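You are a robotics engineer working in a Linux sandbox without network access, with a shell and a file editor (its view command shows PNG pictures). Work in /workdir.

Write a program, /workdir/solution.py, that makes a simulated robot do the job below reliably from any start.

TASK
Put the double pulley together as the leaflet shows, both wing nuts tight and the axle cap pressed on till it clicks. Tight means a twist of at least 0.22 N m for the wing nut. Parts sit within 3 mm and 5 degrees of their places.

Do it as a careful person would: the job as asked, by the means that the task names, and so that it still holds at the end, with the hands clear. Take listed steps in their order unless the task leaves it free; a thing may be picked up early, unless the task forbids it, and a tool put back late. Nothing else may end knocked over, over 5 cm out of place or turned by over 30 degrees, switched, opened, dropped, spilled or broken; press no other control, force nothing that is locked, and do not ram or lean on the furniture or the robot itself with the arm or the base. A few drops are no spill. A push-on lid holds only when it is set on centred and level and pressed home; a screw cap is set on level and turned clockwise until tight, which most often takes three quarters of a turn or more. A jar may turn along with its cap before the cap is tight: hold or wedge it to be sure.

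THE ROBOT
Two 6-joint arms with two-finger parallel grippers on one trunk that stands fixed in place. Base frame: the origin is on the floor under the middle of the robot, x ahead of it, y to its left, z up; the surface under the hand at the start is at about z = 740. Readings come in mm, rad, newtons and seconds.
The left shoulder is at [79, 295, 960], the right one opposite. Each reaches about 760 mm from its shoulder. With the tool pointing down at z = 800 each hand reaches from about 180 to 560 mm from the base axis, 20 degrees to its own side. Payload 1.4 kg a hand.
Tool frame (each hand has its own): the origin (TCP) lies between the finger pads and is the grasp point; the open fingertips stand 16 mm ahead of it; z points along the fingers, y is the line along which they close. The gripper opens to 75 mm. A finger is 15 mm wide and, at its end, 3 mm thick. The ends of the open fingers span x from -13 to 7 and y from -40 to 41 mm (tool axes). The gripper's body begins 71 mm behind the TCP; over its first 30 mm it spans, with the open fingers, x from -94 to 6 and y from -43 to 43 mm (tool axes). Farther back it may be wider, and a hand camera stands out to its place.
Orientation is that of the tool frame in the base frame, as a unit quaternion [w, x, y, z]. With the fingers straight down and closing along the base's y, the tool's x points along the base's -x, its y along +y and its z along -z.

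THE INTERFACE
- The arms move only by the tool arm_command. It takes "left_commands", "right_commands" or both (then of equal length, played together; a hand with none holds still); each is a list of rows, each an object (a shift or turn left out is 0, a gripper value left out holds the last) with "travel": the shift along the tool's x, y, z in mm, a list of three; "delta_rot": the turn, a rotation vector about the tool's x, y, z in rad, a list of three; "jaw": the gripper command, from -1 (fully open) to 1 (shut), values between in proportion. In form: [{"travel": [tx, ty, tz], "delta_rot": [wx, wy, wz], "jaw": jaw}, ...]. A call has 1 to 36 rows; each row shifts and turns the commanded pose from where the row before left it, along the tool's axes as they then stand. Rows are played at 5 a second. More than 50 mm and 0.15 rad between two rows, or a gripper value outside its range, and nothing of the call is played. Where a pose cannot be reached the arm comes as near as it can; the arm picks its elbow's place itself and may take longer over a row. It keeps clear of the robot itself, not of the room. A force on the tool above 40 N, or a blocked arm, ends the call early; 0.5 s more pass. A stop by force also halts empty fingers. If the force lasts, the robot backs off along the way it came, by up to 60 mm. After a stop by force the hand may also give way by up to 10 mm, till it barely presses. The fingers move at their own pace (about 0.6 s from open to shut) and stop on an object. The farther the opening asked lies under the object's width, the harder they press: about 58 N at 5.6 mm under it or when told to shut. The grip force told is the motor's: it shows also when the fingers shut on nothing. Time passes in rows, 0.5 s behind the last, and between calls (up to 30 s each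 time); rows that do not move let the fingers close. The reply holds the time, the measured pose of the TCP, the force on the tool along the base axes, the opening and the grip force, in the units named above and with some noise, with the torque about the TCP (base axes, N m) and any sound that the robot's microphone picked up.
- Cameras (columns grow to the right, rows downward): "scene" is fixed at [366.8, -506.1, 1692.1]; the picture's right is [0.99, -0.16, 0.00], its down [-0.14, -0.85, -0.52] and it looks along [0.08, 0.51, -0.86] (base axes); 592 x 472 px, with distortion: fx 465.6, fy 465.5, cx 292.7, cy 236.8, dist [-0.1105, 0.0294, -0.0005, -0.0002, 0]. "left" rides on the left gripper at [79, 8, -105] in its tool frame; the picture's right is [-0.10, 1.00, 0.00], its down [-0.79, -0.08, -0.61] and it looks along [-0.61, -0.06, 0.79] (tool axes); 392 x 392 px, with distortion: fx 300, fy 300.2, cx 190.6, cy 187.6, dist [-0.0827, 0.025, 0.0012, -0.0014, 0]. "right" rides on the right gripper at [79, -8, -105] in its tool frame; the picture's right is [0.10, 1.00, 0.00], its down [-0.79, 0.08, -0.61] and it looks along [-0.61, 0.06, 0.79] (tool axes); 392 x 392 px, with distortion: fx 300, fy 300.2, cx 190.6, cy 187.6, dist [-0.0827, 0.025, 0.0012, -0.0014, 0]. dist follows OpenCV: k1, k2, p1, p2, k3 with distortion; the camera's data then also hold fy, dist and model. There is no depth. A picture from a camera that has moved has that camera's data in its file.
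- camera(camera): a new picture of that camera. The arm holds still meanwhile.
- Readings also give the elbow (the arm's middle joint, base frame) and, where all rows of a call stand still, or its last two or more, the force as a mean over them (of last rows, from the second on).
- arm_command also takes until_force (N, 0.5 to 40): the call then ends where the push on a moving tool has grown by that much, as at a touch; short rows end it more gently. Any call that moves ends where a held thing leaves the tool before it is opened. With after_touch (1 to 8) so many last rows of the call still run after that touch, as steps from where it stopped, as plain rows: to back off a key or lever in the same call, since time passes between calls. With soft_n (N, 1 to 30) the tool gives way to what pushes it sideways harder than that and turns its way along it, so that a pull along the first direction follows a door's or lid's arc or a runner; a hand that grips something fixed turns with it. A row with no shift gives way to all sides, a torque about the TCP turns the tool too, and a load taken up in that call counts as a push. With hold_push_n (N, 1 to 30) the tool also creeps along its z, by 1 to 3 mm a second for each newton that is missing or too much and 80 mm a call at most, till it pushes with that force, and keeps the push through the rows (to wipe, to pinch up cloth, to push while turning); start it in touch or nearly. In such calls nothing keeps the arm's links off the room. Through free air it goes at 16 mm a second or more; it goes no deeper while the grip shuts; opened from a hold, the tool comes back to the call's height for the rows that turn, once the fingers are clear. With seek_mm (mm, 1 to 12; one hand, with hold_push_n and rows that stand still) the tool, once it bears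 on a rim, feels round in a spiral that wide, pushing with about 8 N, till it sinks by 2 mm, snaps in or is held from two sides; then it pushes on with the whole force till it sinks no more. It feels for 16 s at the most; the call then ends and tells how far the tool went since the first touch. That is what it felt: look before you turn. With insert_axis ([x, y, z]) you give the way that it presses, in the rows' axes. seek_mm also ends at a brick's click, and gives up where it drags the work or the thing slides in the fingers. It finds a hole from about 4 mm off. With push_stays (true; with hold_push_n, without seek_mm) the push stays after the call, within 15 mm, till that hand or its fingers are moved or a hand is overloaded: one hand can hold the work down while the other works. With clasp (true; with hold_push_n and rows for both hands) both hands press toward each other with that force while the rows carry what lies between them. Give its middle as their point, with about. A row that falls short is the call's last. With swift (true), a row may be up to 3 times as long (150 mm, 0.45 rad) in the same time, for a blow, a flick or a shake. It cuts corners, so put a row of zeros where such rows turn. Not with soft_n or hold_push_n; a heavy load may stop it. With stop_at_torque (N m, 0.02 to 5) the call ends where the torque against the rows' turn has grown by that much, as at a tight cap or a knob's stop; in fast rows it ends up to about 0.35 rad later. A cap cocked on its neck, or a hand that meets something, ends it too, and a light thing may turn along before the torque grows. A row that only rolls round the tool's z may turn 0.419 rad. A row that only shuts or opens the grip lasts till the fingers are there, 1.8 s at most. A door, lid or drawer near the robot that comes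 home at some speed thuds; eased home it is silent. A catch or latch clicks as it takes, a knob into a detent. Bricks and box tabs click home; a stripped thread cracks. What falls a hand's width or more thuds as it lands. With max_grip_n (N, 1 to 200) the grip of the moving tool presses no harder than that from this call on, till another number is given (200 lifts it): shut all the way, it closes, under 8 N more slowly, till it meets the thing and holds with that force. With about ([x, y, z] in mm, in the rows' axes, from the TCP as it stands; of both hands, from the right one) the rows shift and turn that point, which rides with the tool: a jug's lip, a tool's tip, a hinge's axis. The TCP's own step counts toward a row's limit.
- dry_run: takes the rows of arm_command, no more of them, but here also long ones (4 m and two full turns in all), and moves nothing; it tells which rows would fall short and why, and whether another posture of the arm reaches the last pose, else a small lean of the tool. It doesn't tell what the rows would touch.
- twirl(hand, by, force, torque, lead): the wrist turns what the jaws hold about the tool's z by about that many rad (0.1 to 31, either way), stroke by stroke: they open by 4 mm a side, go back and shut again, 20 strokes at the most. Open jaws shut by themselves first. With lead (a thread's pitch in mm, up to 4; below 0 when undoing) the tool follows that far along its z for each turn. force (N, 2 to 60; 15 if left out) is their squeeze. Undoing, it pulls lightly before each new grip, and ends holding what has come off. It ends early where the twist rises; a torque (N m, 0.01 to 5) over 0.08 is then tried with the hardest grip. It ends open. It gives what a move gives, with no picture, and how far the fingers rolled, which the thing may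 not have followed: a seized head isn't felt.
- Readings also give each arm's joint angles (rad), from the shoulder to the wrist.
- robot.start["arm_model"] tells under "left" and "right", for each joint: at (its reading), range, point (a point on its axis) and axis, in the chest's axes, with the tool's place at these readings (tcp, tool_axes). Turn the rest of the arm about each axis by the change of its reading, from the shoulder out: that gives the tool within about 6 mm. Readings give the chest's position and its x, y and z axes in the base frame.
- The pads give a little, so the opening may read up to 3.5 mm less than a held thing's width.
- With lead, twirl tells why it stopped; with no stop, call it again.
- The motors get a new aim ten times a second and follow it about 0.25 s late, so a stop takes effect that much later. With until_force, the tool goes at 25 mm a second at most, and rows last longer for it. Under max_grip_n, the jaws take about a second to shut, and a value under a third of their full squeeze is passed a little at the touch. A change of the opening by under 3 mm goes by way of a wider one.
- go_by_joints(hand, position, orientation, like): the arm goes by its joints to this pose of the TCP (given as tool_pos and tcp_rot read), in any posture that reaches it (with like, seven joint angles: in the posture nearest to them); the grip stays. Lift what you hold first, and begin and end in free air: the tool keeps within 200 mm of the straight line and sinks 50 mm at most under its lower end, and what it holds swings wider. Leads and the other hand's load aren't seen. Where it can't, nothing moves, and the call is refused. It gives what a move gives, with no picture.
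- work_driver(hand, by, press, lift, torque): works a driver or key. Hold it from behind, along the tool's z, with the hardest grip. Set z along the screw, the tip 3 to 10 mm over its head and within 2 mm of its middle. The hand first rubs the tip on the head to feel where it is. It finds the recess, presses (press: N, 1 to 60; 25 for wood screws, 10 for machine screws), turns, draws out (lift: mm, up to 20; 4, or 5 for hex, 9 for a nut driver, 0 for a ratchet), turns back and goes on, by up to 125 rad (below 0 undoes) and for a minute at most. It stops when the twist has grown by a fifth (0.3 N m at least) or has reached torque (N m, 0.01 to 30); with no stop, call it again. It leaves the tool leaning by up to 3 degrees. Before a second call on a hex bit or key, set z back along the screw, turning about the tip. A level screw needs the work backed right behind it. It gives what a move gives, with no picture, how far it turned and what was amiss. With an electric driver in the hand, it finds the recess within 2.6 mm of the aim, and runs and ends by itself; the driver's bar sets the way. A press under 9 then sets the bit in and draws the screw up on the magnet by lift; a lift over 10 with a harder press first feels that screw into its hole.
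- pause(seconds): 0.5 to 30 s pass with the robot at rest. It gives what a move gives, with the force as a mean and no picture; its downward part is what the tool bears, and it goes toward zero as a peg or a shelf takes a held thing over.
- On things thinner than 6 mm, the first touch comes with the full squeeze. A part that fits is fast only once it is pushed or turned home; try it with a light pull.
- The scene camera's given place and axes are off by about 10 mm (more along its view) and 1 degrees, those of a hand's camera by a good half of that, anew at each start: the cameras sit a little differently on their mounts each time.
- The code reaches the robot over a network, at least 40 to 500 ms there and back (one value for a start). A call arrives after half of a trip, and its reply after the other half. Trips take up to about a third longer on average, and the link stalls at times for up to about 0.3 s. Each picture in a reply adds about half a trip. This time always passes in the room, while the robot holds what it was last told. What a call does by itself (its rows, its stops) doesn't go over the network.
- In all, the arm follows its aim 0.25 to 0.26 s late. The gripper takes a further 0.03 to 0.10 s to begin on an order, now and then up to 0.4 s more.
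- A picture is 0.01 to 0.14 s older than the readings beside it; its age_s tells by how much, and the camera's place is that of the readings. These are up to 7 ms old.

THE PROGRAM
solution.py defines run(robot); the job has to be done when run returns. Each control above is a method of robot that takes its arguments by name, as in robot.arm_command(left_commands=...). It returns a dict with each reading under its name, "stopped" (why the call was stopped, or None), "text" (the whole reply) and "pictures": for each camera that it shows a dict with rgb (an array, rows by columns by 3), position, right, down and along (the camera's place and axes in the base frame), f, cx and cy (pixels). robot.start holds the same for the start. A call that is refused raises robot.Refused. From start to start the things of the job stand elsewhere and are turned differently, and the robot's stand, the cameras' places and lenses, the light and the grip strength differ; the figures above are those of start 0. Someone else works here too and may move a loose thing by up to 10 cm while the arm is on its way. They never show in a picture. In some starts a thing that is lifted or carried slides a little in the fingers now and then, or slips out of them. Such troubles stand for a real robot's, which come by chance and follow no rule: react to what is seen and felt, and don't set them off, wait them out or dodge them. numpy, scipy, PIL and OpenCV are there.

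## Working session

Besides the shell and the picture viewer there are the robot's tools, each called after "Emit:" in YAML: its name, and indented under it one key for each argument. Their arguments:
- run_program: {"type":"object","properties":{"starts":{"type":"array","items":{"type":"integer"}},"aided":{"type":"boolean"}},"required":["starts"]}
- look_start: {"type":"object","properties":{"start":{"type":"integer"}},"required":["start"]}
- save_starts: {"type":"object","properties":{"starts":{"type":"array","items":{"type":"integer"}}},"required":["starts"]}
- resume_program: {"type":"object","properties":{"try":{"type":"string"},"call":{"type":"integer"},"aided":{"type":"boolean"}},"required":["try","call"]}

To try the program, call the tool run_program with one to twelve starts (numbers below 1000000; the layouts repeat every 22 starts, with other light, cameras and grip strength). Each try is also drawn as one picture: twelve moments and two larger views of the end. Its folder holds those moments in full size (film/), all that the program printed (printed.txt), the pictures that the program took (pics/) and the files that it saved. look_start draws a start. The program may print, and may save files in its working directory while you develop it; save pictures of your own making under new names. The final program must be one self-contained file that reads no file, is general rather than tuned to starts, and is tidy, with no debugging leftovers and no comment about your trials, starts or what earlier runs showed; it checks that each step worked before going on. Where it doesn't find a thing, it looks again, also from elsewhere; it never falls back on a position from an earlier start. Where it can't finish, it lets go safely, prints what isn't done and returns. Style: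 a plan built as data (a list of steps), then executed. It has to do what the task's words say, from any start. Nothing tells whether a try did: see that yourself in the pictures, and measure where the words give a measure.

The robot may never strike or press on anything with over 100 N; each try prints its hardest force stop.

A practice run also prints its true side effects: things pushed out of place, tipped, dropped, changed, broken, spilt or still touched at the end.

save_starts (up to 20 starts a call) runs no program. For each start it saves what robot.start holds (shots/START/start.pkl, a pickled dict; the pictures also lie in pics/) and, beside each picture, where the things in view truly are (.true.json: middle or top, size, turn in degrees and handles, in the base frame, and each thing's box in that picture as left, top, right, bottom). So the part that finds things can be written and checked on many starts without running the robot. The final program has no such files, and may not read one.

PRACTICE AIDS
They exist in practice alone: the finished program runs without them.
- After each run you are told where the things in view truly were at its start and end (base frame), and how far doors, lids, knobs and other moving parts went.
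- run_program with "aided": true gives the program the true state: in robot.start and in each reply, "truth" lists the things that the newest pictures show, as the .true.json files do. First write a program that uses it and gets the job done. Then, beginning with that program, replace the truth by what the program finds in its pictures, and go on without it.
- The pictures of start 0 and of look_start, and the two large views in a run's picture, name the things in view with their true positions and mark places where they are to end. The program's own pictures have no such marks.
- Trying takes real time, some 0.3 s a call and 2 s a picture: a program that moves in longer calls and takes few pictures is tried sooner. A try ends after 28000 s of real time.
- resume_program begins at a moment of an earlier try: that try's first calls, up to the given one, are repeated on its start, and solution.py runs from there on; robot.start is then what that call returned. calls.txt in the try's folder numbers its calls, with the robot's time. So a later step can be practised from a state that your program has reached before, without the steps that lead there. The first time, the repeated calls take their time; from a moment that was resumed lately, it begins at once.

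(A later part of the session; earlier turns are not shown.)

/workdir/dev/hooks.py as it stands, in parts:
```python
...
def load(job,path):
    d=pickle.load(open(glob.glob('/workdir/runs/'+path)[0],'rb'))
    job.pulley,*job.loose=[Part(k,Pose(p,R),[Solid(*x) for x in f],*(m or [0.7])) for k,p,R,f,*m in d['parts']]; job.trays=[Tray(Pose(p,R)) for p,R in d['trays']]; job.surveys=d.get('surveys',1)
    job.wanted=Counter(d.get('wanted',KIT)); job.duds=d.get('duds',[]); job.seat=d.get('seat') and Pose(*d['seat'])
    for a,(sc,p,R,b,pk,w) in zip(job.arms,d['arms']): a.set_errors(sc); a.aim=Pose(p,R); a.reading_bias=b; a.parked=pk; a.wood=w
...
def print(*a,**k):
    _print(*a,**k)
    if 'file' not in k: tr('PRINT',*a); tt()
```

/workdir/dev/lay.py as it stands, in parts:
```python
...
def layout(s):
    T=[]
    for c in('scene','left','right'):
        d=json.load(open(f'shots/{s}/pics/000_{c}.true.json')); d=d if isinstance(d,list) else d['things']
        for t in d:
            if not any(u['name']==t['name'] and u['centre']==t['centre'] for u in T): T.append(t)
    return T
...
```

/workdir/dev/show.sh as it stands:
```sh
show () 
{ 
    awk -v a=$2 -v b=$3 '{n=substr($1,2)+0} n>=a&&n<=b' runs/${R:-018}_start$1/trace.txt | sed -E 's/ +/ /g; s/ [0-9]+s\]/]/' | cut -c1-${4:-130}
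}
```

```bash
cd /workdir; export R=019; . dev/show.sh; grep -n "STEP tighten\|STEP set the cap" runs/019_start{2,16,18}/trace.txt | cut -c1-120; show 2 455 560 150 | grep -v TRUTH
```

```text
runs/019_start2/trace.txt:586:[489 733s] STEP tighten the first wing nut
runs/019_start2/trace.txt:647:[541 858s] STEP tighten the second wing nut
runs/019_start2/trace.txt:711:[596 991s] STEP set the cap on the axle
runs/019_start16/trace.txt:536:[449 719s] STEP tighten the first wing nut
runs/019_start16/trace.txt:598:[502 861s] STEP tighten the second wing nut
runs/019_start16/trace.txt:667:[561 1007s] STEP set the cap on the axle
runs/019_start18/trace.txt:724:[654 979s] STEP tighten the first wing nut
runs/019_start18/trace.txt:792:[710 1111s] STEP tighten the second wing nut
[455] r rise 5 [ 333.86 -178.36 847.78] h-264.1 lag [ 0.31 -0.22 -2.18] F [ 1.8 0.9 -0.5] Mz -0.01 w 33.6 
[456] r fly 16 [ 335.44 -178.28 791.46] h28.3 lag [ 0.87 -0.84 3.45] F [-0.5 0.2 -0.5] Mz -0.02 w 33.6 
[457] fit wing nut [ 334.4 -177.77 740. ] 29.1 d [-0.17 -0.32 0. ] 1.0 s=0.53 
[458] r steer 3 [ 334.32 -176.68 771.36] h28.9 lag [0.78 0.31 2.71] F [-0.1 -0.7 -0.4] Mz 0.01 w 33.6 
[459] r steer 2 [ 334.59 -177.66 762.46] h28.8 lag [0.98 0.43 3.17] F [ 1.2 -0.1 0. ] Mz -0.01 w 33.6 
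[460] r touch_down 3 [ 333.59 -177.27 758.27] h29.1 lag [-0.02 0.83 2.97] F [0.1 0. 0.5] Mz -0.01 w 33.6 
[461] r touch_down 3 [ 334.17 -177.49 755.68] h28.9 lag [0.58 0.63 4.37] F [-0.1 -1.4 2.6] Mz 0.0 w 33.6 
[462] r touch_down 3 [ 334.17 -177.59 755.58] h28.9 lag [0.58 0.53 8.27] F [-0.4 -0.3 5.7] Mz -0.02 w 33.6 
[463] r pick_up 2 [ 334.57 -177.2 755.49] h28.9 lag [0.98 0.93 8.17] F [-0.3 0.8 6.4] Mz -0.02 w 14.7 
[463] find_post wing nut right held [ 0.49 0. 15.91] lean 0 cost 0.31 52.0
[464] r rise 7 [ 333.34 -178.11 847.19] h28.9 lag [-1.24 -0.9 -2.74] F [ 0.8 0.4 -1.2] Mz -0.01 w 14.7 
[465] r fly 19 [293.41 49.26 835.55] h-234.0 lag [ 0.46 -0.98 2.77] F [ 0.1 -0.8 -0.3] Mz 0.0 w 14.7 
[465] line_up wing nut right held [ 0.49 0. 15.91] lean 0 cost 0.31 [0. 0. 0.]
[466] r steer 3 [293.61 51.3 819.13] h-233.7 lag [1.1 0.05 3.2 ] F [-0.9 -0.6 -0.2] Mz 0.03 w 14.7 
[467] fit wing nut [293.75 50.49 803.62] 125.8 d [ 0.05 -0.4 0. ] -0.6 s=0.56 
[467] fit frame [287.06 -0.04 739.5 ] 83.9 d [-0.31 -0.31 -0.5 ] 0.6 s=0.62 
[468] r steer 2 [291.1 48.68 811.26] h-232.3 lag [ 0.06 -1.74 1.3 ] F [-1.1 -2.5 -0.9] Mz -0.03 w 14.7 
[469] r steer 2 [292.06 52.36 810.3 ] h-232.0 lag [0.08 0.18 1.66] F [0.2 0.3 0.4] Mz -0.01 w 14.7 
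[470] fit wing nut [292.33 51.1 794.42] 128.0 d [-0.18 -0.33 0. ] 0.6 s=0.54 
[470] fit frame [287.1 -0.32 739.5 ] 83.9 d [ 0.04 -0.29 -0.5 ] 0.0 s=0.63 
[471] r steer 2 [291.95 51.22 810.61] h-232.7 lag [-0.12 0.93 1.96] F [ 0.1 -0.5 -0.5] Mz 0.01 w 14.7 
[472] fit wing nut [292.51 50.43 794.45] 127.9 d [-0.27 -0.14 0. ] 0.6 s=0.55 
[472] fit frame [287.05 -0.17 739.3 ] 83.7 d [-0.05 0.15 -0.7 ] -0.2 s=0.62 
[473] r steer 2 [292.04 49.81 809.76] h-233.9 lag [-0.32 0.34 1.19] F [-0.1 -0.3 0.4] Mz 0.01 w 14.7 
[474] fit wing nut [292.33 48.93 793.9 ] 126.2 d [-0.13 0.09 0. ] -0.6 s=0.58 
[474] fit frame [287.34 -0.67 739.2 ] 83.5 d [ 0.28 -0.5 -0.8 ] -0.1 s=0.59 
[475] r find_post 6 [292.31 49.61 807.88] h-234.2 lag [-0.07 0.18 9.97] F [0.9 0.1 3.1] Mz 0.01 w 14.7 
[476] r find_post 4 [291.69 47.91 816.7 ] h-234.2 lag [-0.67 -1.62 -5.13] F [ 0.2 0.7 -0.6] Mz -0.03 w 14.7 
[476] line_up wing nut right held [ 0.26 0.09 16.68] lean 0 cost 0.31 [0. 0. 0.]
[477] r steer 2 [292.92 49.73 822.05] h-233.4 lag [-0.64 -1.14 -3. ] F [1.2 0.9 0.3] Mz 0.0 w 14.7 
[478] fit wing nut [292.4 50.55 805.63] 126.9 d [-0.86 0.48 0. ] 0.2 s=0.60 
[478] fit frame [287.94 -0.61 739.5 ] 83.5 d [ 0.61 0.06 -0.5 ] -0.0 s=0.60 
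[479] r steer 2 [293.58 49.73 819.37] h-233.7 lag [-1.26 -0.05 2.2 ] F [-0.3 -0.9 0.9] Mz -0.05 w 14.7 
[480] r steer 2 [295.55 49.17 812.32] h-233.7 lag [-0.01 0.37 3.81] F [0.4 0.1 0. ] Mz 0.0 w 14.7 
[481] fit wing nut [295.14 48.8 795.79] 126.4 d [ 0.22 -0.89 0. ] -0.2 s=0.55 
[481] fit frame [287.74 -0.49 738.6 ] 83.5 d [-0.2 0.12 -1.4 ] 0.0 s=0.60 
[482] r steer 2 [293.86 49.77 811.43] h-233.2 lag [0.22 0.59 2.96] F [ 0.1 -0.1 -0.1] Mz 0.02 w 14.7 
[483] fit wing nut [293.86 49.73 794.74] 127.5 d [-0.21 -0.22 0. ] 0.6 s=0.57 
[483] fit frame [287.69 -0.47 739.2 ] 83.6 d [-0.05 0.02 -0.8 ] 0.0 s=0.60 
[484] r find_post 6 [294.06 49.18 803.7 ] h-233.2 lag [0.38 0.06 6.8 ] F [-0.7 -0.4 3.3] Mz 0.0 w 14.7 
[485] r start_nut 20 [293.46 49.15 803.49] h-22.5 lag [-0.25 0.02 6.67] F [-0.6 -0.7 2.3] Mz 0.03 w 14.7 
[486] r start_nut 2 [293.06 49.35 803.79] h-22.5 lag [-0.65 0.22 2.97] F [-0.7 -0.4 0.3] Mz 0.04 w 14.7 
[487] r let_go 2 [293.06 49.35 803.57] h-22.5 lag [-0.65 0.22 2.77] F [-0.1 0. 0.6] Mz 0.02 w 27.6 
[488] r let_go 4 [292.66 48.12 830.53] h-22.5 lag [-0.95 -1.18 -2.33] F [-0.7 0.1 -0.1] Mz 0.04 w 27.6 
[489] fit frame [287.81 -0.76 739.7 ] 83.3 d [ 0.12 -0.29 -0.3 ] -0.3 s=0.50 
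[489] NUT (np.float64(46.0), 158)
[489] CHECKPOINT start a wing nut on the second post True real 1270
[489] STEP tighten the first wing nut
[490] r rise 2 [292.01 47.51 847.87] h-22.5 lag [-0.69 -0.69 -2.08] F [-0.2 -0.1 -0.9] Mz 0.01 w 27.6 
[491] r fly 9 [280.55 -48.14 830.93] h0.3 lag [-1.43 2.21 3.22] F [-2. -1.8 0.9] Mz -0.01 w 51.8 
[492] fit frame [286.05 -1. 738.7 ] 83.5 d [-1.76 -0.24 -1.3 ] 0.2 s=0.53 
[492] hold_ring 1
[493] l fly 29 [296.08 79.99 803.11] h-96.0 lag [ 0.74 -0.76 3.21] F [ 0.8 -0.1 1.2] Mz 0.02 w 51.8 
[494] l steer 5 [294.18 81.26 771. ] h-96.8 lag [-0.4 -0.2 2.18] F [ 0.5 -0.7 0.5] Mz 0.03 w 51.8 
[495] l steer 3 [295.12 80.82 760.36] h-96.8 lag [-0.62 -0.12 2.54] F [-0.4 0.8 1.3] Mz -0.02 w 51.8 
[496] l hold_ring 2 [295.88 81.48 759.46] h-96.3 lag [0.18 0.58 1.64] F [0.1 0.7 0.5] Mz -0.02 w 26.9 
[497] fit frame [287.55 -0.54 740. ] 82.6 d [1.5 0.45 0. ] -1.0 s=0.54 
[497] NUT (np.float64(46.0), 41)
[498] r run_down 8 [281.66 -50.5 826.03] h41.4 lag [ 0.59 -0.37 1.04] F [-0.8 -1.6 0.5] Mz -0.02 w 51.8 
[499] r steer 4 [280.72 -48.84 802.25] h41.5 lag [0.24 0.88 3.25] F [-0.5 0.9 0.2] Mz -0.04 w 51.8 
[500] r twist 8 [280.74 -50.2 800.46] h-41.0 lag [-0.35 -0.08 0.5 ] F [ 0.7 0.7 -0.5] Mz 0.04 w 14.7 
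[501] r twist 10 [280.83 -50.85 799.17] h-221.1 lag [-0.28 -0.73 -0.74] F [ 0.2 -1. 1.1] Mz 0.02 w 51.8 
[502] r twist 14 [279.83 -50.03 798.83] h-40.5 lag [-1.25 0.12 -1.1 ] F [ 1. 0.1 -0.6] Mz 0.07 w 14.7 
[503] r twist 10 [281.3 -51.05 799.03] h-220.2 lag [ 0.21 -0.92 -0.93] F [ 0.2 0. -0.4] Mz 0.02 w 51.8 
[504] r twist 14 [279.73 -49.52 798.51] h-40.7 lag [-1.35 0.62 -1.4 ] F [ 0.3 0. -0.5] Mz 0.02 w 14.7 
[505] r twist 10 [281.31 -50.97 798.43] h-220.6 lag [ 0.22 -0.83 -1.53] F [1.4 1.6 0. ] Mz 0.01 w 51.8 
[506] r twist 14 [279.75 -50.13 797.63] h-40.6 lag [-1.35 0.02 -2.3 ] F [ 1. -1.1 -0.2] Mz 0.04 w 14.7 
[507] r twist 10 [280.21 -51.03 799. ] h-220.3 lag [-0.88 -0.93 -0.93] F [ 1. 1.5 -1.3] Mz 0.01 w 51.8 
[508] r twist 14 [279.24 -49.92 799.1 ] h-40.5 lag [-1.85 0.22 -0.8 ] F [ 0.2 -0.4 -0.9] Mz 0.06 w 14.7 
[509] r twist 10 [279.91 -50.95 798. ] h-220.2 lag [-1.19 -0.82 -1.93] F [-0.9 0.1 -0.5] Mz -0.02 w 51.8 
[510] r twist 14 [279.34 -50.22 797.95] h-40.6 lag [-1.75 -0.08 -2. ] F [1.7 0.4 0.3] Mz 0.03 w 14.7 
[511] r twist 10 [280.61 -50.44 798.7 ] h-220.3 lag [-0.48 -0.33 -1.23] F [ 0.2 0.7 -0.2] Mz 0.01 w 51.8 
[512] r twist 14 [279.75 -50.63 798.32] h-40.2 lag [-1.35 -0.48 -1.6 ] F [-0.2 0. 1.5] Mz 0.03 w 14.7 
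[513] r twist 10 [278.89 -49.92 798. ] h-219.8 lag [-2.19 0.18 -1.92] F [ 0.2 0.3 -0.4] Mz 0.01 w 51.8 
[514] r twist 14 [279.95 -51.23 798.15] h-40.6 lag [-1.15 -1.08 -1.8 ] F [ 1.1 -1.3 0.1] Mz 0.04 w 14.7 
[515] r twist 10 [278.99 -50.32 798.41] h-220.0 lag [-2.08 -0.23 -1.53] F [0.1 1. 0.4] Mz 0.01 w 51.8 
[516] r twist 14 [278.55 -50.22 797.43] h-40.2 lag [-2.55 -0.08 -2.5 ] F [ 0. -2.7 0.7] Mz 0.07 w 14.7 
[517] r twist 10 [278.88 -50.13 798.44] h-219.9 lag [-2.19 -0.02 -1.52] F [ 0.3 0.7 -0.9] Mz -0.05 w 51.8 
[518] r twist 14 [280.15 -51.04 797.36] h-40.3 lag [-0.95 -0.88 -2.6 ] F [ 1.1 -0.2 0.1] Mz 0.0 w 14.7 
[519] r twist 10 [278.89 -51.36 797.73] h-220.1 lag [-2.19 -1.22 -2.23] F [ 0.7 0.8 -1.2] Mz 0.0 w 51.8 
[520] r twist 14 [278.36 -50.92 797.24] h-40.4 lag [-2.75 -0.78 -2.7 ] F [-1.7 -2.7 0.1] Mz 0.04 w 14.7 
[521] r twist 10 [278.89 -50.83 798.02] h-219.8 lag [-2.19 -0.72 -1.93] F [-0.7 -0.2 1.1] Mz 0.0 w 51.8 
[522] r twist 14 [278.56 -50.64 797.55] h-39.9 lag [-2.55 -0.48 -2.4 ] F [ 0.5 -0.2 -0.7] Mz 0.12 w 14.7 
[523] r twist 10 [277.97 -50.74 797.44] h-219.4 lag [-3.1 -0.61 -2.51] F [-0.2 0.9 -0.7] Mz 0.02 w 51.8 
[524] r twist 14 [278.27 -50.9 797.95] h73.0 lag [0. 0. 0.] F [ 2.4 -0.4 0.5] Mz -0.03 w 14.7 stopped in row 7 (right hand): the torque grew by the am
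[524] wring 0.8464818915103933 0.04
[525] r wring 2 [278.47 -50.6 797.95] h72.8 lag [0.2 0.3 0. ] F [0. 0.2 0.6] Mz -0.02 w 14.7 
[526] r wring 2 [278.65 -50.93 797.6 ] h69.7 lag [ 0.4 0.1 -0.3] F [0.2 0.8 0.5] Mz 0.18 w 14.7 
[527] r wring 2 [278.49 -51.03 797.74] h64.2 lag [ 0.3 0.2 -0.1] F [ 0.5 0.3 -0.2] Mz 0.3 w 14.7 
[528] r wring 2 [278.25 -51.34 797.56] h61.1 lag [ 0.1 0. -0.2] F [ 1.4 -0.6 0.2] Mz 0.25 w 14.7 
[529] r wring 2 [278.37 -50.94 797.77] h55.4 lag [0.3 0.6 0.1] F [0.6 0.7 0.9] Mz 0.25 w 14.7 
[530] r wring 2 [278.08 -51.24 797.47] h49.6 lag [ 0.1 0.5 -0.1] F [0.2 0.6 0.6] Mz 0.31 w 14.7 
[531] r wring 2 [278.01 -51.25 797.66] h46.5 lag [0.1 0.6 0.1] F [2.9 0.6 0.4] Mz 0.33 w 14.7 
[532] r wring 2 [278.06 -51.33 797.42] h43.7 lag [ 0.2 0.6 -0.1] F [1.1 0.8 1.1] Mz 0.33 w 14.7 
[533] r relax 2 [277.67 -51.21 797.62] h44.0 lag [-0.4 0.1 0.2] F [0.1 0. 0.1] Mz 0.03 w 14.7 
[534] r tighten 2 [277.67 -51.11 797.62] h44.0 lag [-0.4 0.2 0.2] F [-0.1 -0.1 -0.2] Mz -0.02 w 51.8 
[535] r tighten 4 [276.89 -53. 827.14] h43.9 lag [-1.1 -1.9 -2.3] F [-1.1 -1.5 -1. ] Mz 0.0 w 51.8 
[536] l relax 2 [294.88 80.96 760.14] h-96.8 lag [-1. -0.5 0.7] F [ 1.8 -2.1 -1.1] Mz 0.07 w 26.9 
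[537] l tighten 2 [295.36 81.02 760.53] h-96.7 lag [-0.5 -0.4 1.1] F [-0.5 -0.8 0.5] Mz -0.02 w 51.1 
[538] fit frame [286.78 -1.18 738.5 ] 80.7 d [-0.77 -0.64 -1.5 ] -1.8 s=0.55 
[538] NUT (np.float64(40.0), 44)
[539] r rise 3 [275.27 -53.03 847.66] h44.2 lag [-1.58 -0.35 -2.3 ] F [ 0.4 -0.1 -0.1] Mz 0.01 w 51.8 
[540] l rise 6 [292.95 82.3 848.62] h-96.9 lag [-2.41 1.27 -1.36] F [-0.3 0.9 0.7] Mz 0.01 w 51.1 
[541] l fly 29 [252.01 492.22 918.01] h44.4 lag [ 1.04 1.4 -1.99] F [ 0.3 -0.7 -0.7] Mz -0.05 w 74.9 
[541] CHECKPOINT tighten the first wing nut True real 1772
[541] STEP tighten the second wing nut
[542] r fly 24 [ 255.15 -491.7 921. ] h-44.6 lag [ 4.17 -0.79 0.93] F [-0.1 0.5 0.4] Mz -0.01 w 74.5 
[543] l fly 26 [294.67 49.45 830.82] h-0.3 lag [-0.05 1.3 4.35] F [0. 0.5 0.4] Mz 0.03 w 52.1 
[544] fit frame [284.83 -1.45 738.5 ] 81.3 d [-1.95 -0.26 -1.5 ] 0.6 s=0.52 
[544] hold_ring -1
[545] r fly 28 [273.36 -90.51 801.81] h81.7 lag [2.07 0.12 2.02] F [-0.4 -0.6 1. ] Mz 0.01 w 65.8 
[546] r steer 5 [268.92 -90.98 770.32] h81.5 lag [-0.21 -0.17 0.58] F [ 0.6 0. -1.6] Mz 0.01 w 65.8 
[547] r steer 3 [268.77 -92.14 758.7 ] h81.2 lag [-2.68 -1.62 -0.44] F [-0.3 -0.1 -0.3] Mz 0.01 w 65.8 
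[548] r hold_ring 2 [269.56 -91.54 759.14] h81.3 lag [-1.88 -1.02 -0.04] F [ 0.1 0.2 -0.1] Mz -0.01 w 40.9 
[549] fit frame [284.76 -1.18 738.9 ] 81.6 d [-0.07 0.27 -1.1 ] 0.2 s=0.53 
[549] NUT (np.float64(47.0), 156)
[550] l run_down 6 [291.17 50.53 826.5 ] h-24.2 lag [-0.84 2.23 2.63] F [-0.4 0.1 -0.2] Mz 0.03 w 52.1 
[551] l steer 4 [291.36 47.47 800.17] h-24.7 lag [-1.6 1.44 3.91] F [-1.1 1.1 0.2] Mz 0.03 w 52.1 
[552] l twist 10 [292.4 49.6 799.93] h-137.1 lag [0.37 1.31 1.07] F [ 1.8 -0.1 -0.5] Mz 0.03 w 14.7 
[553] l twist 10 [289.98 49.43 798.88] h42.3 lag [-2.11 1.15 -0.01] F [ 0.7 -0.1 0.1] Mz 0.01 w 51.8 
[554] l twist 14 [293.3 50.6 798.46] h-137.1 lag [ 1.27 2.31 -0.43] F [ 1.5 -0.4 -0.5] Mz 0.02 w 14.7 
[555] l twist 10 [289.07 49.94 799.37] h42.2 lag [-3.01 1.65 0.49] F [ 0.6 0. -0.9] Mz 0.0 w 51.8 
[556] l twist 14 [292.11 50.11 799.14] h-137.3 lag [0.07 1.81 0.27] F [ 2.3 -1.7 0. ] Mz 0.03 w 14.7 
[557] l twist 10 [289.29 48.86 799.17] h41.9 lag [-2.81 0.54 0.29] F [ 1.3 -1.8 -0.7] Mz -0.02 w 51.8 
[558] l twist 14 [292.4 51. 798.56] h-137.1 lag [ 0.37 2.71 -0.33] F [ 1.8 -0.7 0.3] Mz 0.04 w 14.7 
[559] l twist 10 [288.89 48.86 798.47] h42.1 lag [-3.21 0.55 -0.41] F [ 0.6 0. -0.1] Mz -0.03 w 51.8 
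[560] l twist 14 [291.74 51.41 797.78] h-137.2 lag [-0.33 3.11 -1.13] F [1.9 0.1 0.2] Mz 0.01 w 14.7 
```

```bash
cd /workdir; export R=019; . dev/show.sh; show 18 655 712 150 | cut -c1-400
```

```text
[655] r rise 2 [266.3 -42.74 847.89] h-40.9 lag [-1.1 1.74 -2.08] F [ 1.1 -0.4 0.4] Mz 0.02 w 27.9 
[656] r fly 34 [ 248.61 -490.26 923.47] h-44.7 lag [-2.3 0.68 3.45] F [0. 1.1 0.1] Mz -0.02 w 74.7 
[657] l fly 26 [300.71 47.26 830.8 ] h-0.0 lag [2.13 1.6 2.75] F [-0.4 -0.4 -0.2] Mz -0.02 w 51.5 
[658] fit frame [278.41 -0.94 738.5 ] -112.3 d [-1.52 -0.23 -1.5 ] -0.5 s=0.52 
[658] hold_ring 1
[659] r fly 27 [246.96 -71.27 805.75] h67.6 lag [-0.97 4.12 4.21] F [-0.4 0.2 1.4] Mz 0.01 w 51.8 
[660] r steer 5 [247.04 -76.52 771.96] h67.6 lag [-1.73 3.03 2.58] F [0.2 0.9 0.8] Mz -0.05 w 51.8 
[661] r steer 3 [248.15 -75.03 761.78] h67.9 lag [-1.39 3.37 2.79] F [-0.1 0.8 0.8] Mz 0.0 w 51.8 
[662] r hold_ring 2 [247.93 -75.14 761.66] h68.0 lag [-1.59 3.27 2.69] F [-0.9 -0.3 1.4] Mz -0.02 w 27.0 
[663] fit frame [278.58 -1.12 738.5 ] -112.2 d [ 0.17 -0.18 -1.5 ] 0.1 s=0.53 
[663] NUT (np.float64(45.0), 46)
[663] TRUTH [('pulley fr', [280.0, -1.0], 68.0, [740.0, 792.0]), ('pulley wh', [280.0, -1.0], -128.0, [744.0, 757.0]), ('cheek pla', [280.0, -1.0], 68
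[664] l run_down 9 [296.67 47.63 822.07] h45.7 lag [-0.88 2.49 -1.39] F [-0.5 -0.5 -0.4] Mz 0.03 w 51.5 
[665] l steer 4 [298.48 44.06 802.99] h46.4 lag [0.12 1.42 3.05] F [0. 0. 0.5] Mz 0.01 w 51.5 
[666] l twist 14 [299.87 48.91 802.42] h-120.9 lag [0. 0. 0.] F [-2.9 1.8 3. ] Mz -0.35 w 14.6 stopped in row 14 (left hand): the torque grew by the a
[666] wring -0.8205953953862908 0.06
[667] l wring 2 [299.97 48.21 802.73] h-120.9 lag [ 0.1 -0.7 0.3] F [-1. 1.3 -0.1] Mz -0.22 w 14.9 
[668] l wring 2 [300.18 47.67 802.75] h-125.5 lag [ 0.3 -1.3 0.3] F [ 0.5 -0.5 0.5] Mz 0.05 w 14.9 
[669] l wring 2 [299.9 47.55 802.62] h-131.6 lag [ 0. -1.5 0.1] F [-0.3 -0.9 1.7] Mz 0.01 w 14.9 
[670] l wring 2 [299.83 47.59 803.01] h-137.4 lag [-0.1 -1.5 0.4] F [ 0.2 -0.8 -0.9] Mz 0.03 w 14.9 
[671] l wring 2 [299.67 47.76 802.62] h-143.7 lag [-0.3 -1.4 -0.1] F [ 1. -0.2 0.1] Mz 0.05 w 14.9 
[672] l wring 2 [300.53 48.71 802.62] h-149.6 lag [ 0.5 -0.5 -0.2] F [ 0.5 -0.5 -1. ] Mz 0.06 w 14.9 
[673] l relax 2 [299.82 48.01 802.71] h-149.1 lag [-0.7 -0.7 0.1] F [-0.3 0.6 -0.2] Mz -0.03 w 14.9 
[674] l twist 10 [296.57 43.4 797.43] h31.6 lag [-0.94 -1.78 -1.07] F [-0.5 -1. 0. ] Mz -0.03 w 51.8 
[675] l twist 13 [302.03 46.32 797.47] h-135.4 lag [ 4.51 1.12 -0.97] F [ 1.3 -0.1 0.6] Mz 0.02 w 13.9 
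[676] l twist 10 [295.79 42.6 796.97] h45.1 lag [-1.7 -2.58 -1.49] F [ 0.7 0.1 -0.2] Mz 0.0 w 52.1 
[677] l twist 14 [302.54 47.53 797.1 ] h-135.4 lag [ 5.01 2.32 -1.37] F [ 2.2 -0.3 -0.3] Mz 0.01 w 13.9 
[678] l twist 10 [295.79 43.51 796.38] h45.1 lag [-1.7 -1.68 -2.09] F [ 0.5 0.5 -0.1] Mz 0.01 w 52.1 
[679] l twist 14 [302.14 46.63 796.56] h-135.3 lag [ 4.61 1.42 -1.87] F [ 0.9 0. -0.5] Mz 0.04 w 13.9 
[680] l twist 10 [296. 42.69 797.16] h45.2 lag [-1.5 -2.48 -1.29] F [ 1. -0.8 1. ] Mz 0.03 w 52.1 
[681] l twist 14 [301.14 46.3 796.88] h-135.4 lag [ 3.61 1.12 -1.57] F [ 0.9 -0.6 -0.2] Mz 0.05 w 13.9 
[682] l twist 10 [297.09 44.21 796.92] h45.2 lag [-0.4 -0.98 -1.59] F [-0.3 -0.9 0.1] Mz -0.03 w 52.1 
[683] l twist 14 [301.68 47.01 796.55] h-118.6 lag [0. 0. 0.] F [-0.2 2.6 -2.3] Mz -0.27 w 13.9 stopped in row 14 (left hand): the torque grew by the 
[683] wring -0.8205953953862908 0.04
[684] l wring 2 [301.78 46.71 796.65] h-118.6 lag [ 0.1 -0.3 0.1] F [-1.5 1.3 -0.7] Mz -0.2 w 13.9 
[685] l wring 2 [302.09 45.88 796.7 ] h-123.6 lag [ 0.4 -1.2 0.1] F [ 0.8 -1. 1.4] Mz 0.01 w 13.9 
[686] l wring 2 [302.01 45.85 796.45] h-129.4 lag [ 0.3 -1.3 -0.2] F [ 1.4 -0.7 0.2] Mz 0.07 w 13.9 
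[687] l wring 2 [302.03 46.13 796.48] h-135.9 lag [ 0.3 -1.1 -0.3] F [ 0.4 -0.7 1.9] Mz 0.04 w 13.9 
[688] l wring 2 [301.96 45.99 796.55] h-141.7 lag [ 0.2 -1.3 -0.3] F [1.1 0.4 0.5] Mz 0.06 w 13.9 
[689] l wring 2 [302.01 46.04 796.69] h-147.9 lag [ 0.2 -1.3 -0.3] F [ 1.7 -1.2 1.7] Mz 0.03 w 13.9 
[690] l relax 2 [301.81 46.04 796.58] h-147.7 lag [-0.2 0. -0.1] F [ 0.2 -0.4 0.2] Mz -0.01 w 13.9 
[691] l twist 10 [296.06 43.21 797.11] h32.6 lag [-1.42 -1.97 -1.34] F [ 1.1 -0.8 -0.2] Mz 0.0 w 52.1 
[692] l twist 13 [302.44 45.62 797.3 ] h-135.9 lag [ 4.91 0.42 -1.17] F [1.2 0.4 0.4] Mz 0.01 w 13.9 
[693] l twist 10 [296.06 43.71 796.59] h44.5 lag [-1.41 -1.49 -1.9 ] F [ 0.9 -0.6 -0.7] Mz 0.02 w 52.1 
[694] l twist 14 [301.94 45.7 797.7 ] h-135.7 lag [ 4.41 0.52 -0.77] F [ 1.8 -0.3 -0.3] Mz 0.04 w 13.9 
[695] l twist 10 [296.4 43.3 797.19] h44.7 lag [-1.1 -1.89 -1.3 ] F [-0.2 -1.9 -0.6] Mz 0.05 w 52.1 
[696] l twist 14 [293.73 45.76 797.01] h-78.6 lag [0. 0. 0.] F [-2.7 4. 0.9] Mz -0.47 w 13.9 stopped in row 11 (left hand): the torque grew by the amo
[696] wring -0.8205953953862908 0.04
[697] l wring 2 [294.03 45.26 797.02] h-78.8 lag [ 0.3 -0.5 0. ] F [-2.2 1.8 -0.6] Mz -0.21 w 13.9 
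[698] l wring 2 [293.68 44.43 797.57] h-83.3 lag [ 0. -1.4 0.6] F [-0.8 -1.3 0.1] Mz 0.05 w 13.9 
[699] l wring 2 [294.22 44.84 797.26] h-89.3 lag [ 0.6 -1.1 0.3] F [-0.1 -0.4 0.7] Mz 0.01 w 13.9 
[700] l wring 2 [294.08 44.85 797.23] h-94.9 lag [ 0.5 -1.2 0.3] F [ 0.6 -1.7 2.4] Mz 0.05 w 13.9 
[701] l wring 2 [294.36 45. 797.25] h-98.2 lag [ 0.8 -1.1 0.3] F [ 1.8 -1.7 0.1] Mz 0.48 w 13.9 
[702] l relax 2 [294.37 45.29 797.15] h-97.5 lag [ 0. 0.3 -0.1] F [ 0.1 0.4 -1.3] Mz 0.0 w 13.9 
[703] l tighten 2 [307.04 45.72 798.53] h-95.1 lag [12.6 0.7 1.2] F [ 3.4 1.8 -1.1] Mz 0.28 w 51.8 
[704] l tighten 4 [299.61 43.69 828.63] h-96.6 lag [ 5.3 -0.9 -0.7] F [ 0. 0.1 -0.7] Mz 0.04 w 52.1 
[705] r relax 2 [252.17 -78.31 762.4 ] h66.6 lag [ 4.3 -3.1 0.7] F [ 1.8 1.7 -1.4] Mz 0.04 w 27.0 
[706] r tighten 2 [250.81 -77.91 762.6 ] h66.6 lag [ 2.9 -2.7 0.9] F [-0.6 0.2 -1.4] Mz -0.01 w 50.8 
[707] fit frame [275.8 -0.75 738.7 ] -106.4 d [-2.78 0.37 -1.3 ] 5.9 s=0.44 
[707] fit frame [275.27 -1.65 737.5 ] -106.7 d [ 0.01 0.41 -1. ] -0.0 s=0.57 WIDE
[707] NUT (np.float64(44.0), 102)
[707] TRUTH [('pulley fr', [277.0, -2.0], 74.0, [740.0, 792.0]), ('pulley wh', [277.0, -2.0], -121.0, [744.0, 757.0]), ('cheek pla', [277.0, -2.0], 73
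[708] l rise 3 [301.69 42.35 849.13] h-96.1 lag [ 2.03 -1.39 -0.91] F [-0.1 0.5 0.7] Mz 0.0 w 52.1 
[709] r rise 6 [250.7 -80.37 850.12] h65.4 lag [-0.14 -2.37 0.08] F [ 0.3 -0.3 -1.6] Mz 0.04 w 50.8 
[710] r fly 26 [ 240.95 -491.29 926.93] h-46.4 lag [-9.9 -0.52 6.95] F [1.2 0.7 0.2] Mz -0.03 w 75.0 
[710] TRUTH [('pulley fr', [277.0, -2.0], 74.0, [740.0, 792.0]), ('pulley wh', [277.0, -2.0], -121.0, [744.0, 757.0]), ('cheek pla', [277.0, -2.0], 73
[710] CHECKPOINT tighten the first wing nut True real 2172
[710] STEP tighten the second wing nut
[711] l fly 26 [245.99 487.92 915. ] h45.6 lag [-5.01 -3.06 -4.98] F [0.3 0.3 0.2] Mz 0.03 w 75.0 
[712] r fly 27 [265.88 -51.61 829.91] h-1.6 lag [ 5.08 -2.09 4.34] F [ 0.3 -0.6 0.6] Mz -0.02 w 51.8 
```

```bash
cd /workdir; cat > dev/drift.py <<'E'
import sys,glob,re
for d in sorted(glob.glob(f'/workdir/runs/{sys.argv[1]}_*'),key=lambda d:int(d.split('start')[-1])):
    last=None; out=[]
    for l in open(d+'/trace.txt'):
        m=re.search(r'fit frame \[\s*(\S+)\s+(\S+)\s+\S+\s*\] (\S+)',l)
        if m: last=[float(x) for x in m.groups()]
        if 'CHECKPOINT' in l and 'survey' not in l and last: out.append('%.0f,%.0f,%.0f'%(last[0]-290,last[1],(last[2]%180)-90))
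    print(d.split('start')[-1],*out)
E
python dev/drift.py 019; python dev/drift.py 018
```

```text
0 -1,-0,1 -4,2,1 -2,0,-1 -3,0,-0 -3,-0,-1 -4,-1,-1 -4,-1,-1
2 -1,0,-1 0,-0,-0 -1,-0,-0 -4,2,-1 -6,2,-2 -5,1,-2 -5,0,-2 -5,1,-2 -4,2,-2 -3,0,-7 -2,-1,-7 -3,-1,-9 -5,0,-8 -5,-1,-8 -5,-1,-8
7 -0,-1,0 -1,-2,1 -0,-3,2 -2,-3,2 0,-1,2 -1,-3,2 -2,-3,2 -1,-2,2 -0,-1,1 -1,-4,2 -6,-10,-4 -2,-11,-4 -3,-13,-4 -4,-12,-4 -3,-12,-4
9 1,-2,0 3,1,-2 3,-0,-0 4,-1,-1 4,1,-1 4,-2,-1 4,-2,-1 3,-1,-1 3,1,-1 4,-1,-2 3,-1,-4 2,-3,-4 2,-4,-6 2,-4,-6 2,-2,-6
15 -11,-6,-2 -14,-4,-2 -14,-4,-2 -13,-5,-2 -13,-4,-3 -14,-4,-3 -14,-5,-3 -14,-3,-2 -12,-3,-2 -13,-5,-3 -2,-8,-15 -5,-11,-15 -0,-13,-18 -1,-12,-18 -1,-11,-18
16 -0,0,0 1,-0,1 1,-1,1 1,-1,1 1,3,1 -1,1,1 -1,3,1 0,3,1 0,4,1 -0,3,1 0,1,0 1,5,1 2,3,0 2,3,0 1,4,0
18 1,-1,1 1,-1,1 2,-1,2 2,-2,1 1,-1,1 2,-2,-0 2,-2,-0 2,-2,-0 2,-2,-0 3,-0,-6 -10,-1,-22 -15,-2,-17 -11,-3,-19
19 -1,0,-1 -2,1,0 -3,0,0 -2,0,-0 -3,0,-1 -4,1,-0 -2,-0,-1 -3,0,-0 -2,0,-0 -2,-0,-0 -0,-1,-2 -1,-2,-3 -2,-3,-5 -2,-3,-4 -2,-2,-4
20 1,1,0 3,-0,-0 0,-0,-2 1,-0,-2 0,-1,-2
21 0,-3,1 1,-4,1 0,-4,-0 -0,-4,1 0,-3,0 0,-2,1 1,-3,1 0,-3,1 1,-2,0 -3,-1,0 -3,-2,-2 0,-2,-2 -1,-2,-1 1,1,-2 0,-2,-2
26 -2,-2,0 -2,-4,-0 -1,-5,0 -1,-6,0 -2,-3,1 -1,-7,0 -1,-2,-1 -2,-2,-1 -2,-0,-0 2,-3,-4 -1,-0,-5 -1,-4,-10 -2,-2,-9 -1,-4,-10 -2,-3,-10
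34 1,-0,-0 0,-0,-0 3,0,0 2,0,-0 2,0,0 4,2,-0 4,3,0 3,1,0 2,1,0 5,3,2 3,3,-0 1,3,-1 -1,6,-9 -2,7,-9 -3,5,-9
0 1,-1,1 2,0,1 2,0,1
1 -2,1,0 -1,0,-0 -2,2,0 -1,2,-0 -2,4,-1 -1,2,-1 -2,4,-1 -2,3,-1 -3,4,-1 -0,7,-4 -3,5,-2 -2,9,-2 1,7,-4
3 -2,1,0 -2,3,1 -3,3,2 -3,3,1 -2,3,1 -2,2,1 -1,3,1
5 -1,-1,0 -1,-1,0 -0,-1,0 -6,-1,0 -3,2,1 -4,-1,0 -4,-1,0 -5,-0,0 -4,1,0 -1,-1,-4 2,-1,-6 0,-0,-9 -1,-2,-7
6 -1,-0,-0 -0,0,0 -1,-1,-1 0,0,-1 1,1,-0 1,-0,0 2,-1,0 1,-0,0 2,1,1 2,-1,0 1,1,-0 -1,4,-4 -2,5,-3 -1,4,-3 -2,4,-3
8 1,0,0 1,-2,-1 2,-0,0 2,-2,-0 3,1,-0 2,-0,-0 2,-0,-0 1,-1,-0 3,1,0 -0,-1,-5 0,0,-7 1,2,-7 3,1,-9 2,2,-9 1,1,-9
10 1,2,0 2,1,1 0,2,1 0,3,1 0,4,1 2,2,1
11 -14,-8,2 -17,-6,1 -15,-7,0 -16,-6,1 -15,-5,0 -17,-5,1 -15,-6,0 -16,-5,0 -13,-5,0 -15,-5,-2 -11,-6,-6 -10,-6,-7 -8,-6,-5 -9,-5,-5 -9,-5,-5
12 -0,-0,-0 -1,3,-0 -1,1,-0 1,2,-0 2,2,-0 3,0,0 2,1,1 1,2,0 -1,1,0 2,1,1 1,0,0 9,-1,-13
13 -1,4,-0 4,1,-1 2,2,-1 3,1,-1 3,3,-1 2,3,-1 3,2,-1 1,4,-1 3,3,-1 -2,5,-7 -7,7,-12 -7,7,-12 -12,8,-11 -11,7,-11 -12,4,-11
14 0,1,1 1,0,2 1,0,2 1,-1,2 4,2,2 2,-0,2 1,1,2 2,-0,2 1,0,1 1,-2,-5 2,-2,-5 0,2,-8 6,0,0
17 -2,-1,-0 -1,-0,-1 -1,-2,-0 -1,-3,-1 -1,1,-1 -2,-1,-1 -1,-2,-1 -1,-2,-0 -1,0,-1 -0,-1,-2 1,-0,-2 -1,-0,-4 -1,-0,-2
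```

```bash
cd /workdir; cat dev/lay.py | head -30; ls shots | tr '\n' ' '; ls shots/0 shots/0/pics; python - <<'E'
import json,glob
t=json.load(open(glob.glob('/workdir/shots/0/pics/*scene.true.json')[0]))
T=t if isinstance(t,list) else t.get('things',t)
for x in T: print({k:v for k,v in x.items() if k!='box'})
E
```

```text
import json,glob,numpy as np,cv2
def layout(s):
    T=[]
    for c in('scene','left','right'):
        d=json.load(open(f'shots/{s}/pics/000_{c}.true.json')); d=d if isinstance(d,list) else d['things']
        for t in d:
            if not any(u['name']==t['name'] and u['centre']==t['centre'] for u in T): T.append(t)
    return T
if __name__=='__main__':
    ims=[]
    col={'pulley frame':(255,0,0),'cheek plate':(255,100,100),'eye plate':(90,90,90),'brass spacer':(200,150,0),'pulley wheel':(0,160,0),'wing nut':(0,0,255),'axle cap':(0,0,0)}
    for s in list(range(22))+[22,23]:
        im=np.full((300,450,3),255,np.uint8); f=lambda p:(int((600-p[1])*0.375),int((900-p[0])*0.375))
        for sg in(1,-1):
            for r in(490,600): cv2.circle(im,f((60,300*sg)),int(r*0.375),(200,200,255),1)
        cv2.circle(im,f((330,0)),3,(255,0,255),-1)
        for t in layout(s):
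            a=np.radians(t['yaw']); u=np.array([np.cos(a),np.sin(a)])*t['size'][0]/2; v=np.array([-np.sin(a),np.cos(a)])*t['size'][1]/2; c=np.array(t['centre'][:2])
            cv2.polylines(im,[np.array([f(c+u+v),f(c+u-v),f(c-u-v),f(c-u+v)])],True,col.get(t['name'],(150,150,150)),2 if t['name'] in col else 1)
        cv2.putText(im,str(s),(5,20),0,0.6,(0,0,0),1); cv2.rectangle(im,(0,0),(449,299),(0,0,0)); ims.append(im)
    import sys; sys.path.insert(0,'dev'); from mont import montage
    montage(ims,'tmp/a.png',cols=4)
0 1 10 11 12 13 14 15 16 17 18 19 2 20 21 22 23 24 25 26 27 28 29 3 30 31 32 33 34 35 36 37 38 39 4 5 6 7 8 9 shots/0:
pics
start.pkl

shots/0/pics:
000_left.json
000_left.png
000_left.true.json
000_right.json
000_right.png
000_right.true.json
000_scene.json
000_scene.png
000_scene.true.json
{'name': 'pulley frame', 'centre': [412.0, 30.0, 766.0], 'size': [128.0, 59.0, 52.0], 'yaw': -177.0, 'tilt': 0, 'foot_top_z': [740.0, 792.0]}
{'name': 'pulley wheel', 'centre': [523.0, -76.0, 750.0], 'size': [52.0, 52.0, 13.0], 'yaw': 42.0, 'tilt': 0, 'foot_top_z': [744.0, 757.0]}
{'name': 'cheek plate', 'centre': [552.0, 434.0, 760.0], 'size': [128.0, 59.0, 4.0], 'yaw': -102.0, 'tilt': 0, 'foot_top_z': [758.0, 762.0]}
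{'name': 'eye plate', 'centre': [450.0, 457.0, 760.0], 'size': [191.0, 59.0, 4.0], 'yaw': -102.0, 'tilt': 0, 'foot_top_z': [758.0, 762.0]}
{'name': 'brass spacer', 'centre': [403.0, -255.0, 751.0], 'size': [16.0, 16.0, 14.0], 'yaw': 84.0, 'tilt': 0, 'foot_top_z': [744.0, 758.0]}
{'name': 'brass spacer', 'centre': [536.0, 76.0, 747.0], 'size': [16.0, 16.0, 14.0], 'yaw': -2.0, 'tilt': 0, 'foot_top_z': [740.0, 754.0]}
{'name': 'pulley wheel', 'centre': [436.0, -58.0, 750.0], 'size': [52.0, 52.0, 13.0], 'yaw': -102.0, 'tilt': 0, 'foot_top_z': [744.0, 757.0]}
{'name': 'brass spacer', 'centre': [727.0, -213.0, 747.0], 'size': [16.0, 16.0, 14.0], 'yaw': 64.0, 'tilt': 0, 'foot_top_z': [740.0, 754.0]}
{'name': 'brass spacer', 'centre': [429.0, -331.0, 747.0], 'size': [16.0, 16.0, 14.0], 'yaw': -45.0, 'tilt': 0, 'foot_top_z': [740.0, 754.0]}
{'name': 'wing nut', 'centre': [522.0, 9.0, 750.0], 'size': [38.0, 16.0, 20.0], 'yaw': -27.0, 'tilt': 0, 'foot_top_z': [740.0, 760.0]}
{'name': 'wing nut', 'centre': [420.0, -130.0, 754.0], 'size': [38.0, 16.0, 20.0], 'yaw': -161.0, 'tilt': 0, 'foot_top_z': [744.0, 764.0]}
{'name': 'axle cap', 'centre': [585.0, 237.0, 747.0], 'size': [18.0, 18.0, 15.0], 'yaw': -179.0, 'tilt': 0, 'foot_top_z': [740.0, 755.0]}
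{'name': 'plate tray', 'centre': [503.0, 441.0, 749.0], 'size': [240.0, 260.0, 18.0], 'yaw': -102.0, 'tilt': 0, 'foot_top_z': [740.0, 758.0]}
{'name': 'wheel tray', 'centre': [518.0, -147.0, 747.0], 'size': [240.0, 260.0, 14.0], 'yaw': -90.0, 'tilt': 0, 'foot_top_z': [740.0, 754.0]}
```

```bash
cd /workdir; python dev/lay.py; python - <<'E'
import sys; sys.path.insert(0,'dev')
from lay import *
for s in range(22):
    o=[]
    for t in layout(s):
        if 'tray' in t['name']:
            a=np.radians(t['yaw']); u=np.array([np.cos(a),np.sin(a)])*t['size'][0]/2; v=np.array([-np.sin(a),np.cos(a)])*t['size'][1]/2; c=np.array(t['centre'][:2])
            P=np.array([c+i*u+j*v for i in np.linspace(-1,1,21) for j in np.linspace(-1,1,21)]); Q=P[np.abs(P[:,1])<270]
            o.append(Q[np.argmin(Q[:,0])].round() if len(Q) else None)
    far=[(t['name'][:9],t['centre'][:2],int(min(np.hypot(t['centre'][0]-60,t['centre'][1]-300*k) for k in(1,-1)))) for t in layout(s) if 'tray' not in t['name'] and min(np.hypot(t['centre'][0]-60,t['centre'][1]-300*k) for k in(1,-1))>620]
    print(s,*o,far)
E
```

```text
0 None [388. -27.] [('brass spa', [727.0, -213.0], 672)]
1 [403. 262.] [ 388. -127.] [('wing nut', [632.0, -40.0], 628)]
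2 None [('brass spa', [629.0, 41.0], 625), ('wing nut', [671.0, -72.0], 652)]
3 [346. 268.] [ 384. -224.] [('wing nut', [665.0, 1.0], 674)]
4 [ 388. -127.] [406. 262.] [('wing nut', [629.0, -9.0], 639)]
5 [380. 268.] [388. -27.] [('brass spa', [645.0, 8.0], 653), ('brass spa', [678.0, -139.0], 638)]
6 [ 362. -102.] [374. 266.] [('brass spa', [649.0, 27.0], 649), ('brass spa', [640.0, 73.0], 622), ('brass spa', [684.0, -167.0], 638), ('axle cap', [696.0, -256.0], 637)]
7 [409. 258.] []
8 [ 392. -184.] [381. 263.] []
9 [ 388. -177.] [350. 184.] []
10 [ 388. -227.] [357. 118.] [('brass spa', [704.0, -475.0], 667)]
11 [354. 267.] [ 369. -239.] []
12 [523. 265.] [('brass spa', [732.0, -155.0], 687), ('pulley wh', [656.0, -43.0], 649), ('brass spa', [652.0, 66.0], 636)]
13 [ 388. -227.] [367. 263.] [('pulley fr', [621.0, -10.0], 631)]
14 [346. 136.] [ 419. -266.] [('brass spa', [642.0, -52.0], 632)]
15 [ 388. -177.] [336. 161.] []
16 [391. 269.] [ 388. -127.] [('pulley wh', [651.0, 105.0], 622)]
17 [377. 266.] [ 388. -127.] [('brass spa', [721.0, -197.0], 668)]
18 [392. 261.] [388. -77.] [('brass spa', [657.0, -22.0], 658), ('brass spa', [685.0, -81.0], 662)]
19 [366. 123.] [ 388. -177.] [('pulley wh', [716.0, -312.0], 656), ('brass spa', [650.0, -54.0], 639), ('wing nut', [657.0, -10.0], 663)]
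20 [335.  85.] [ 390. -242.] []
21 [379. 266.] [ 388. -177.] None []
```

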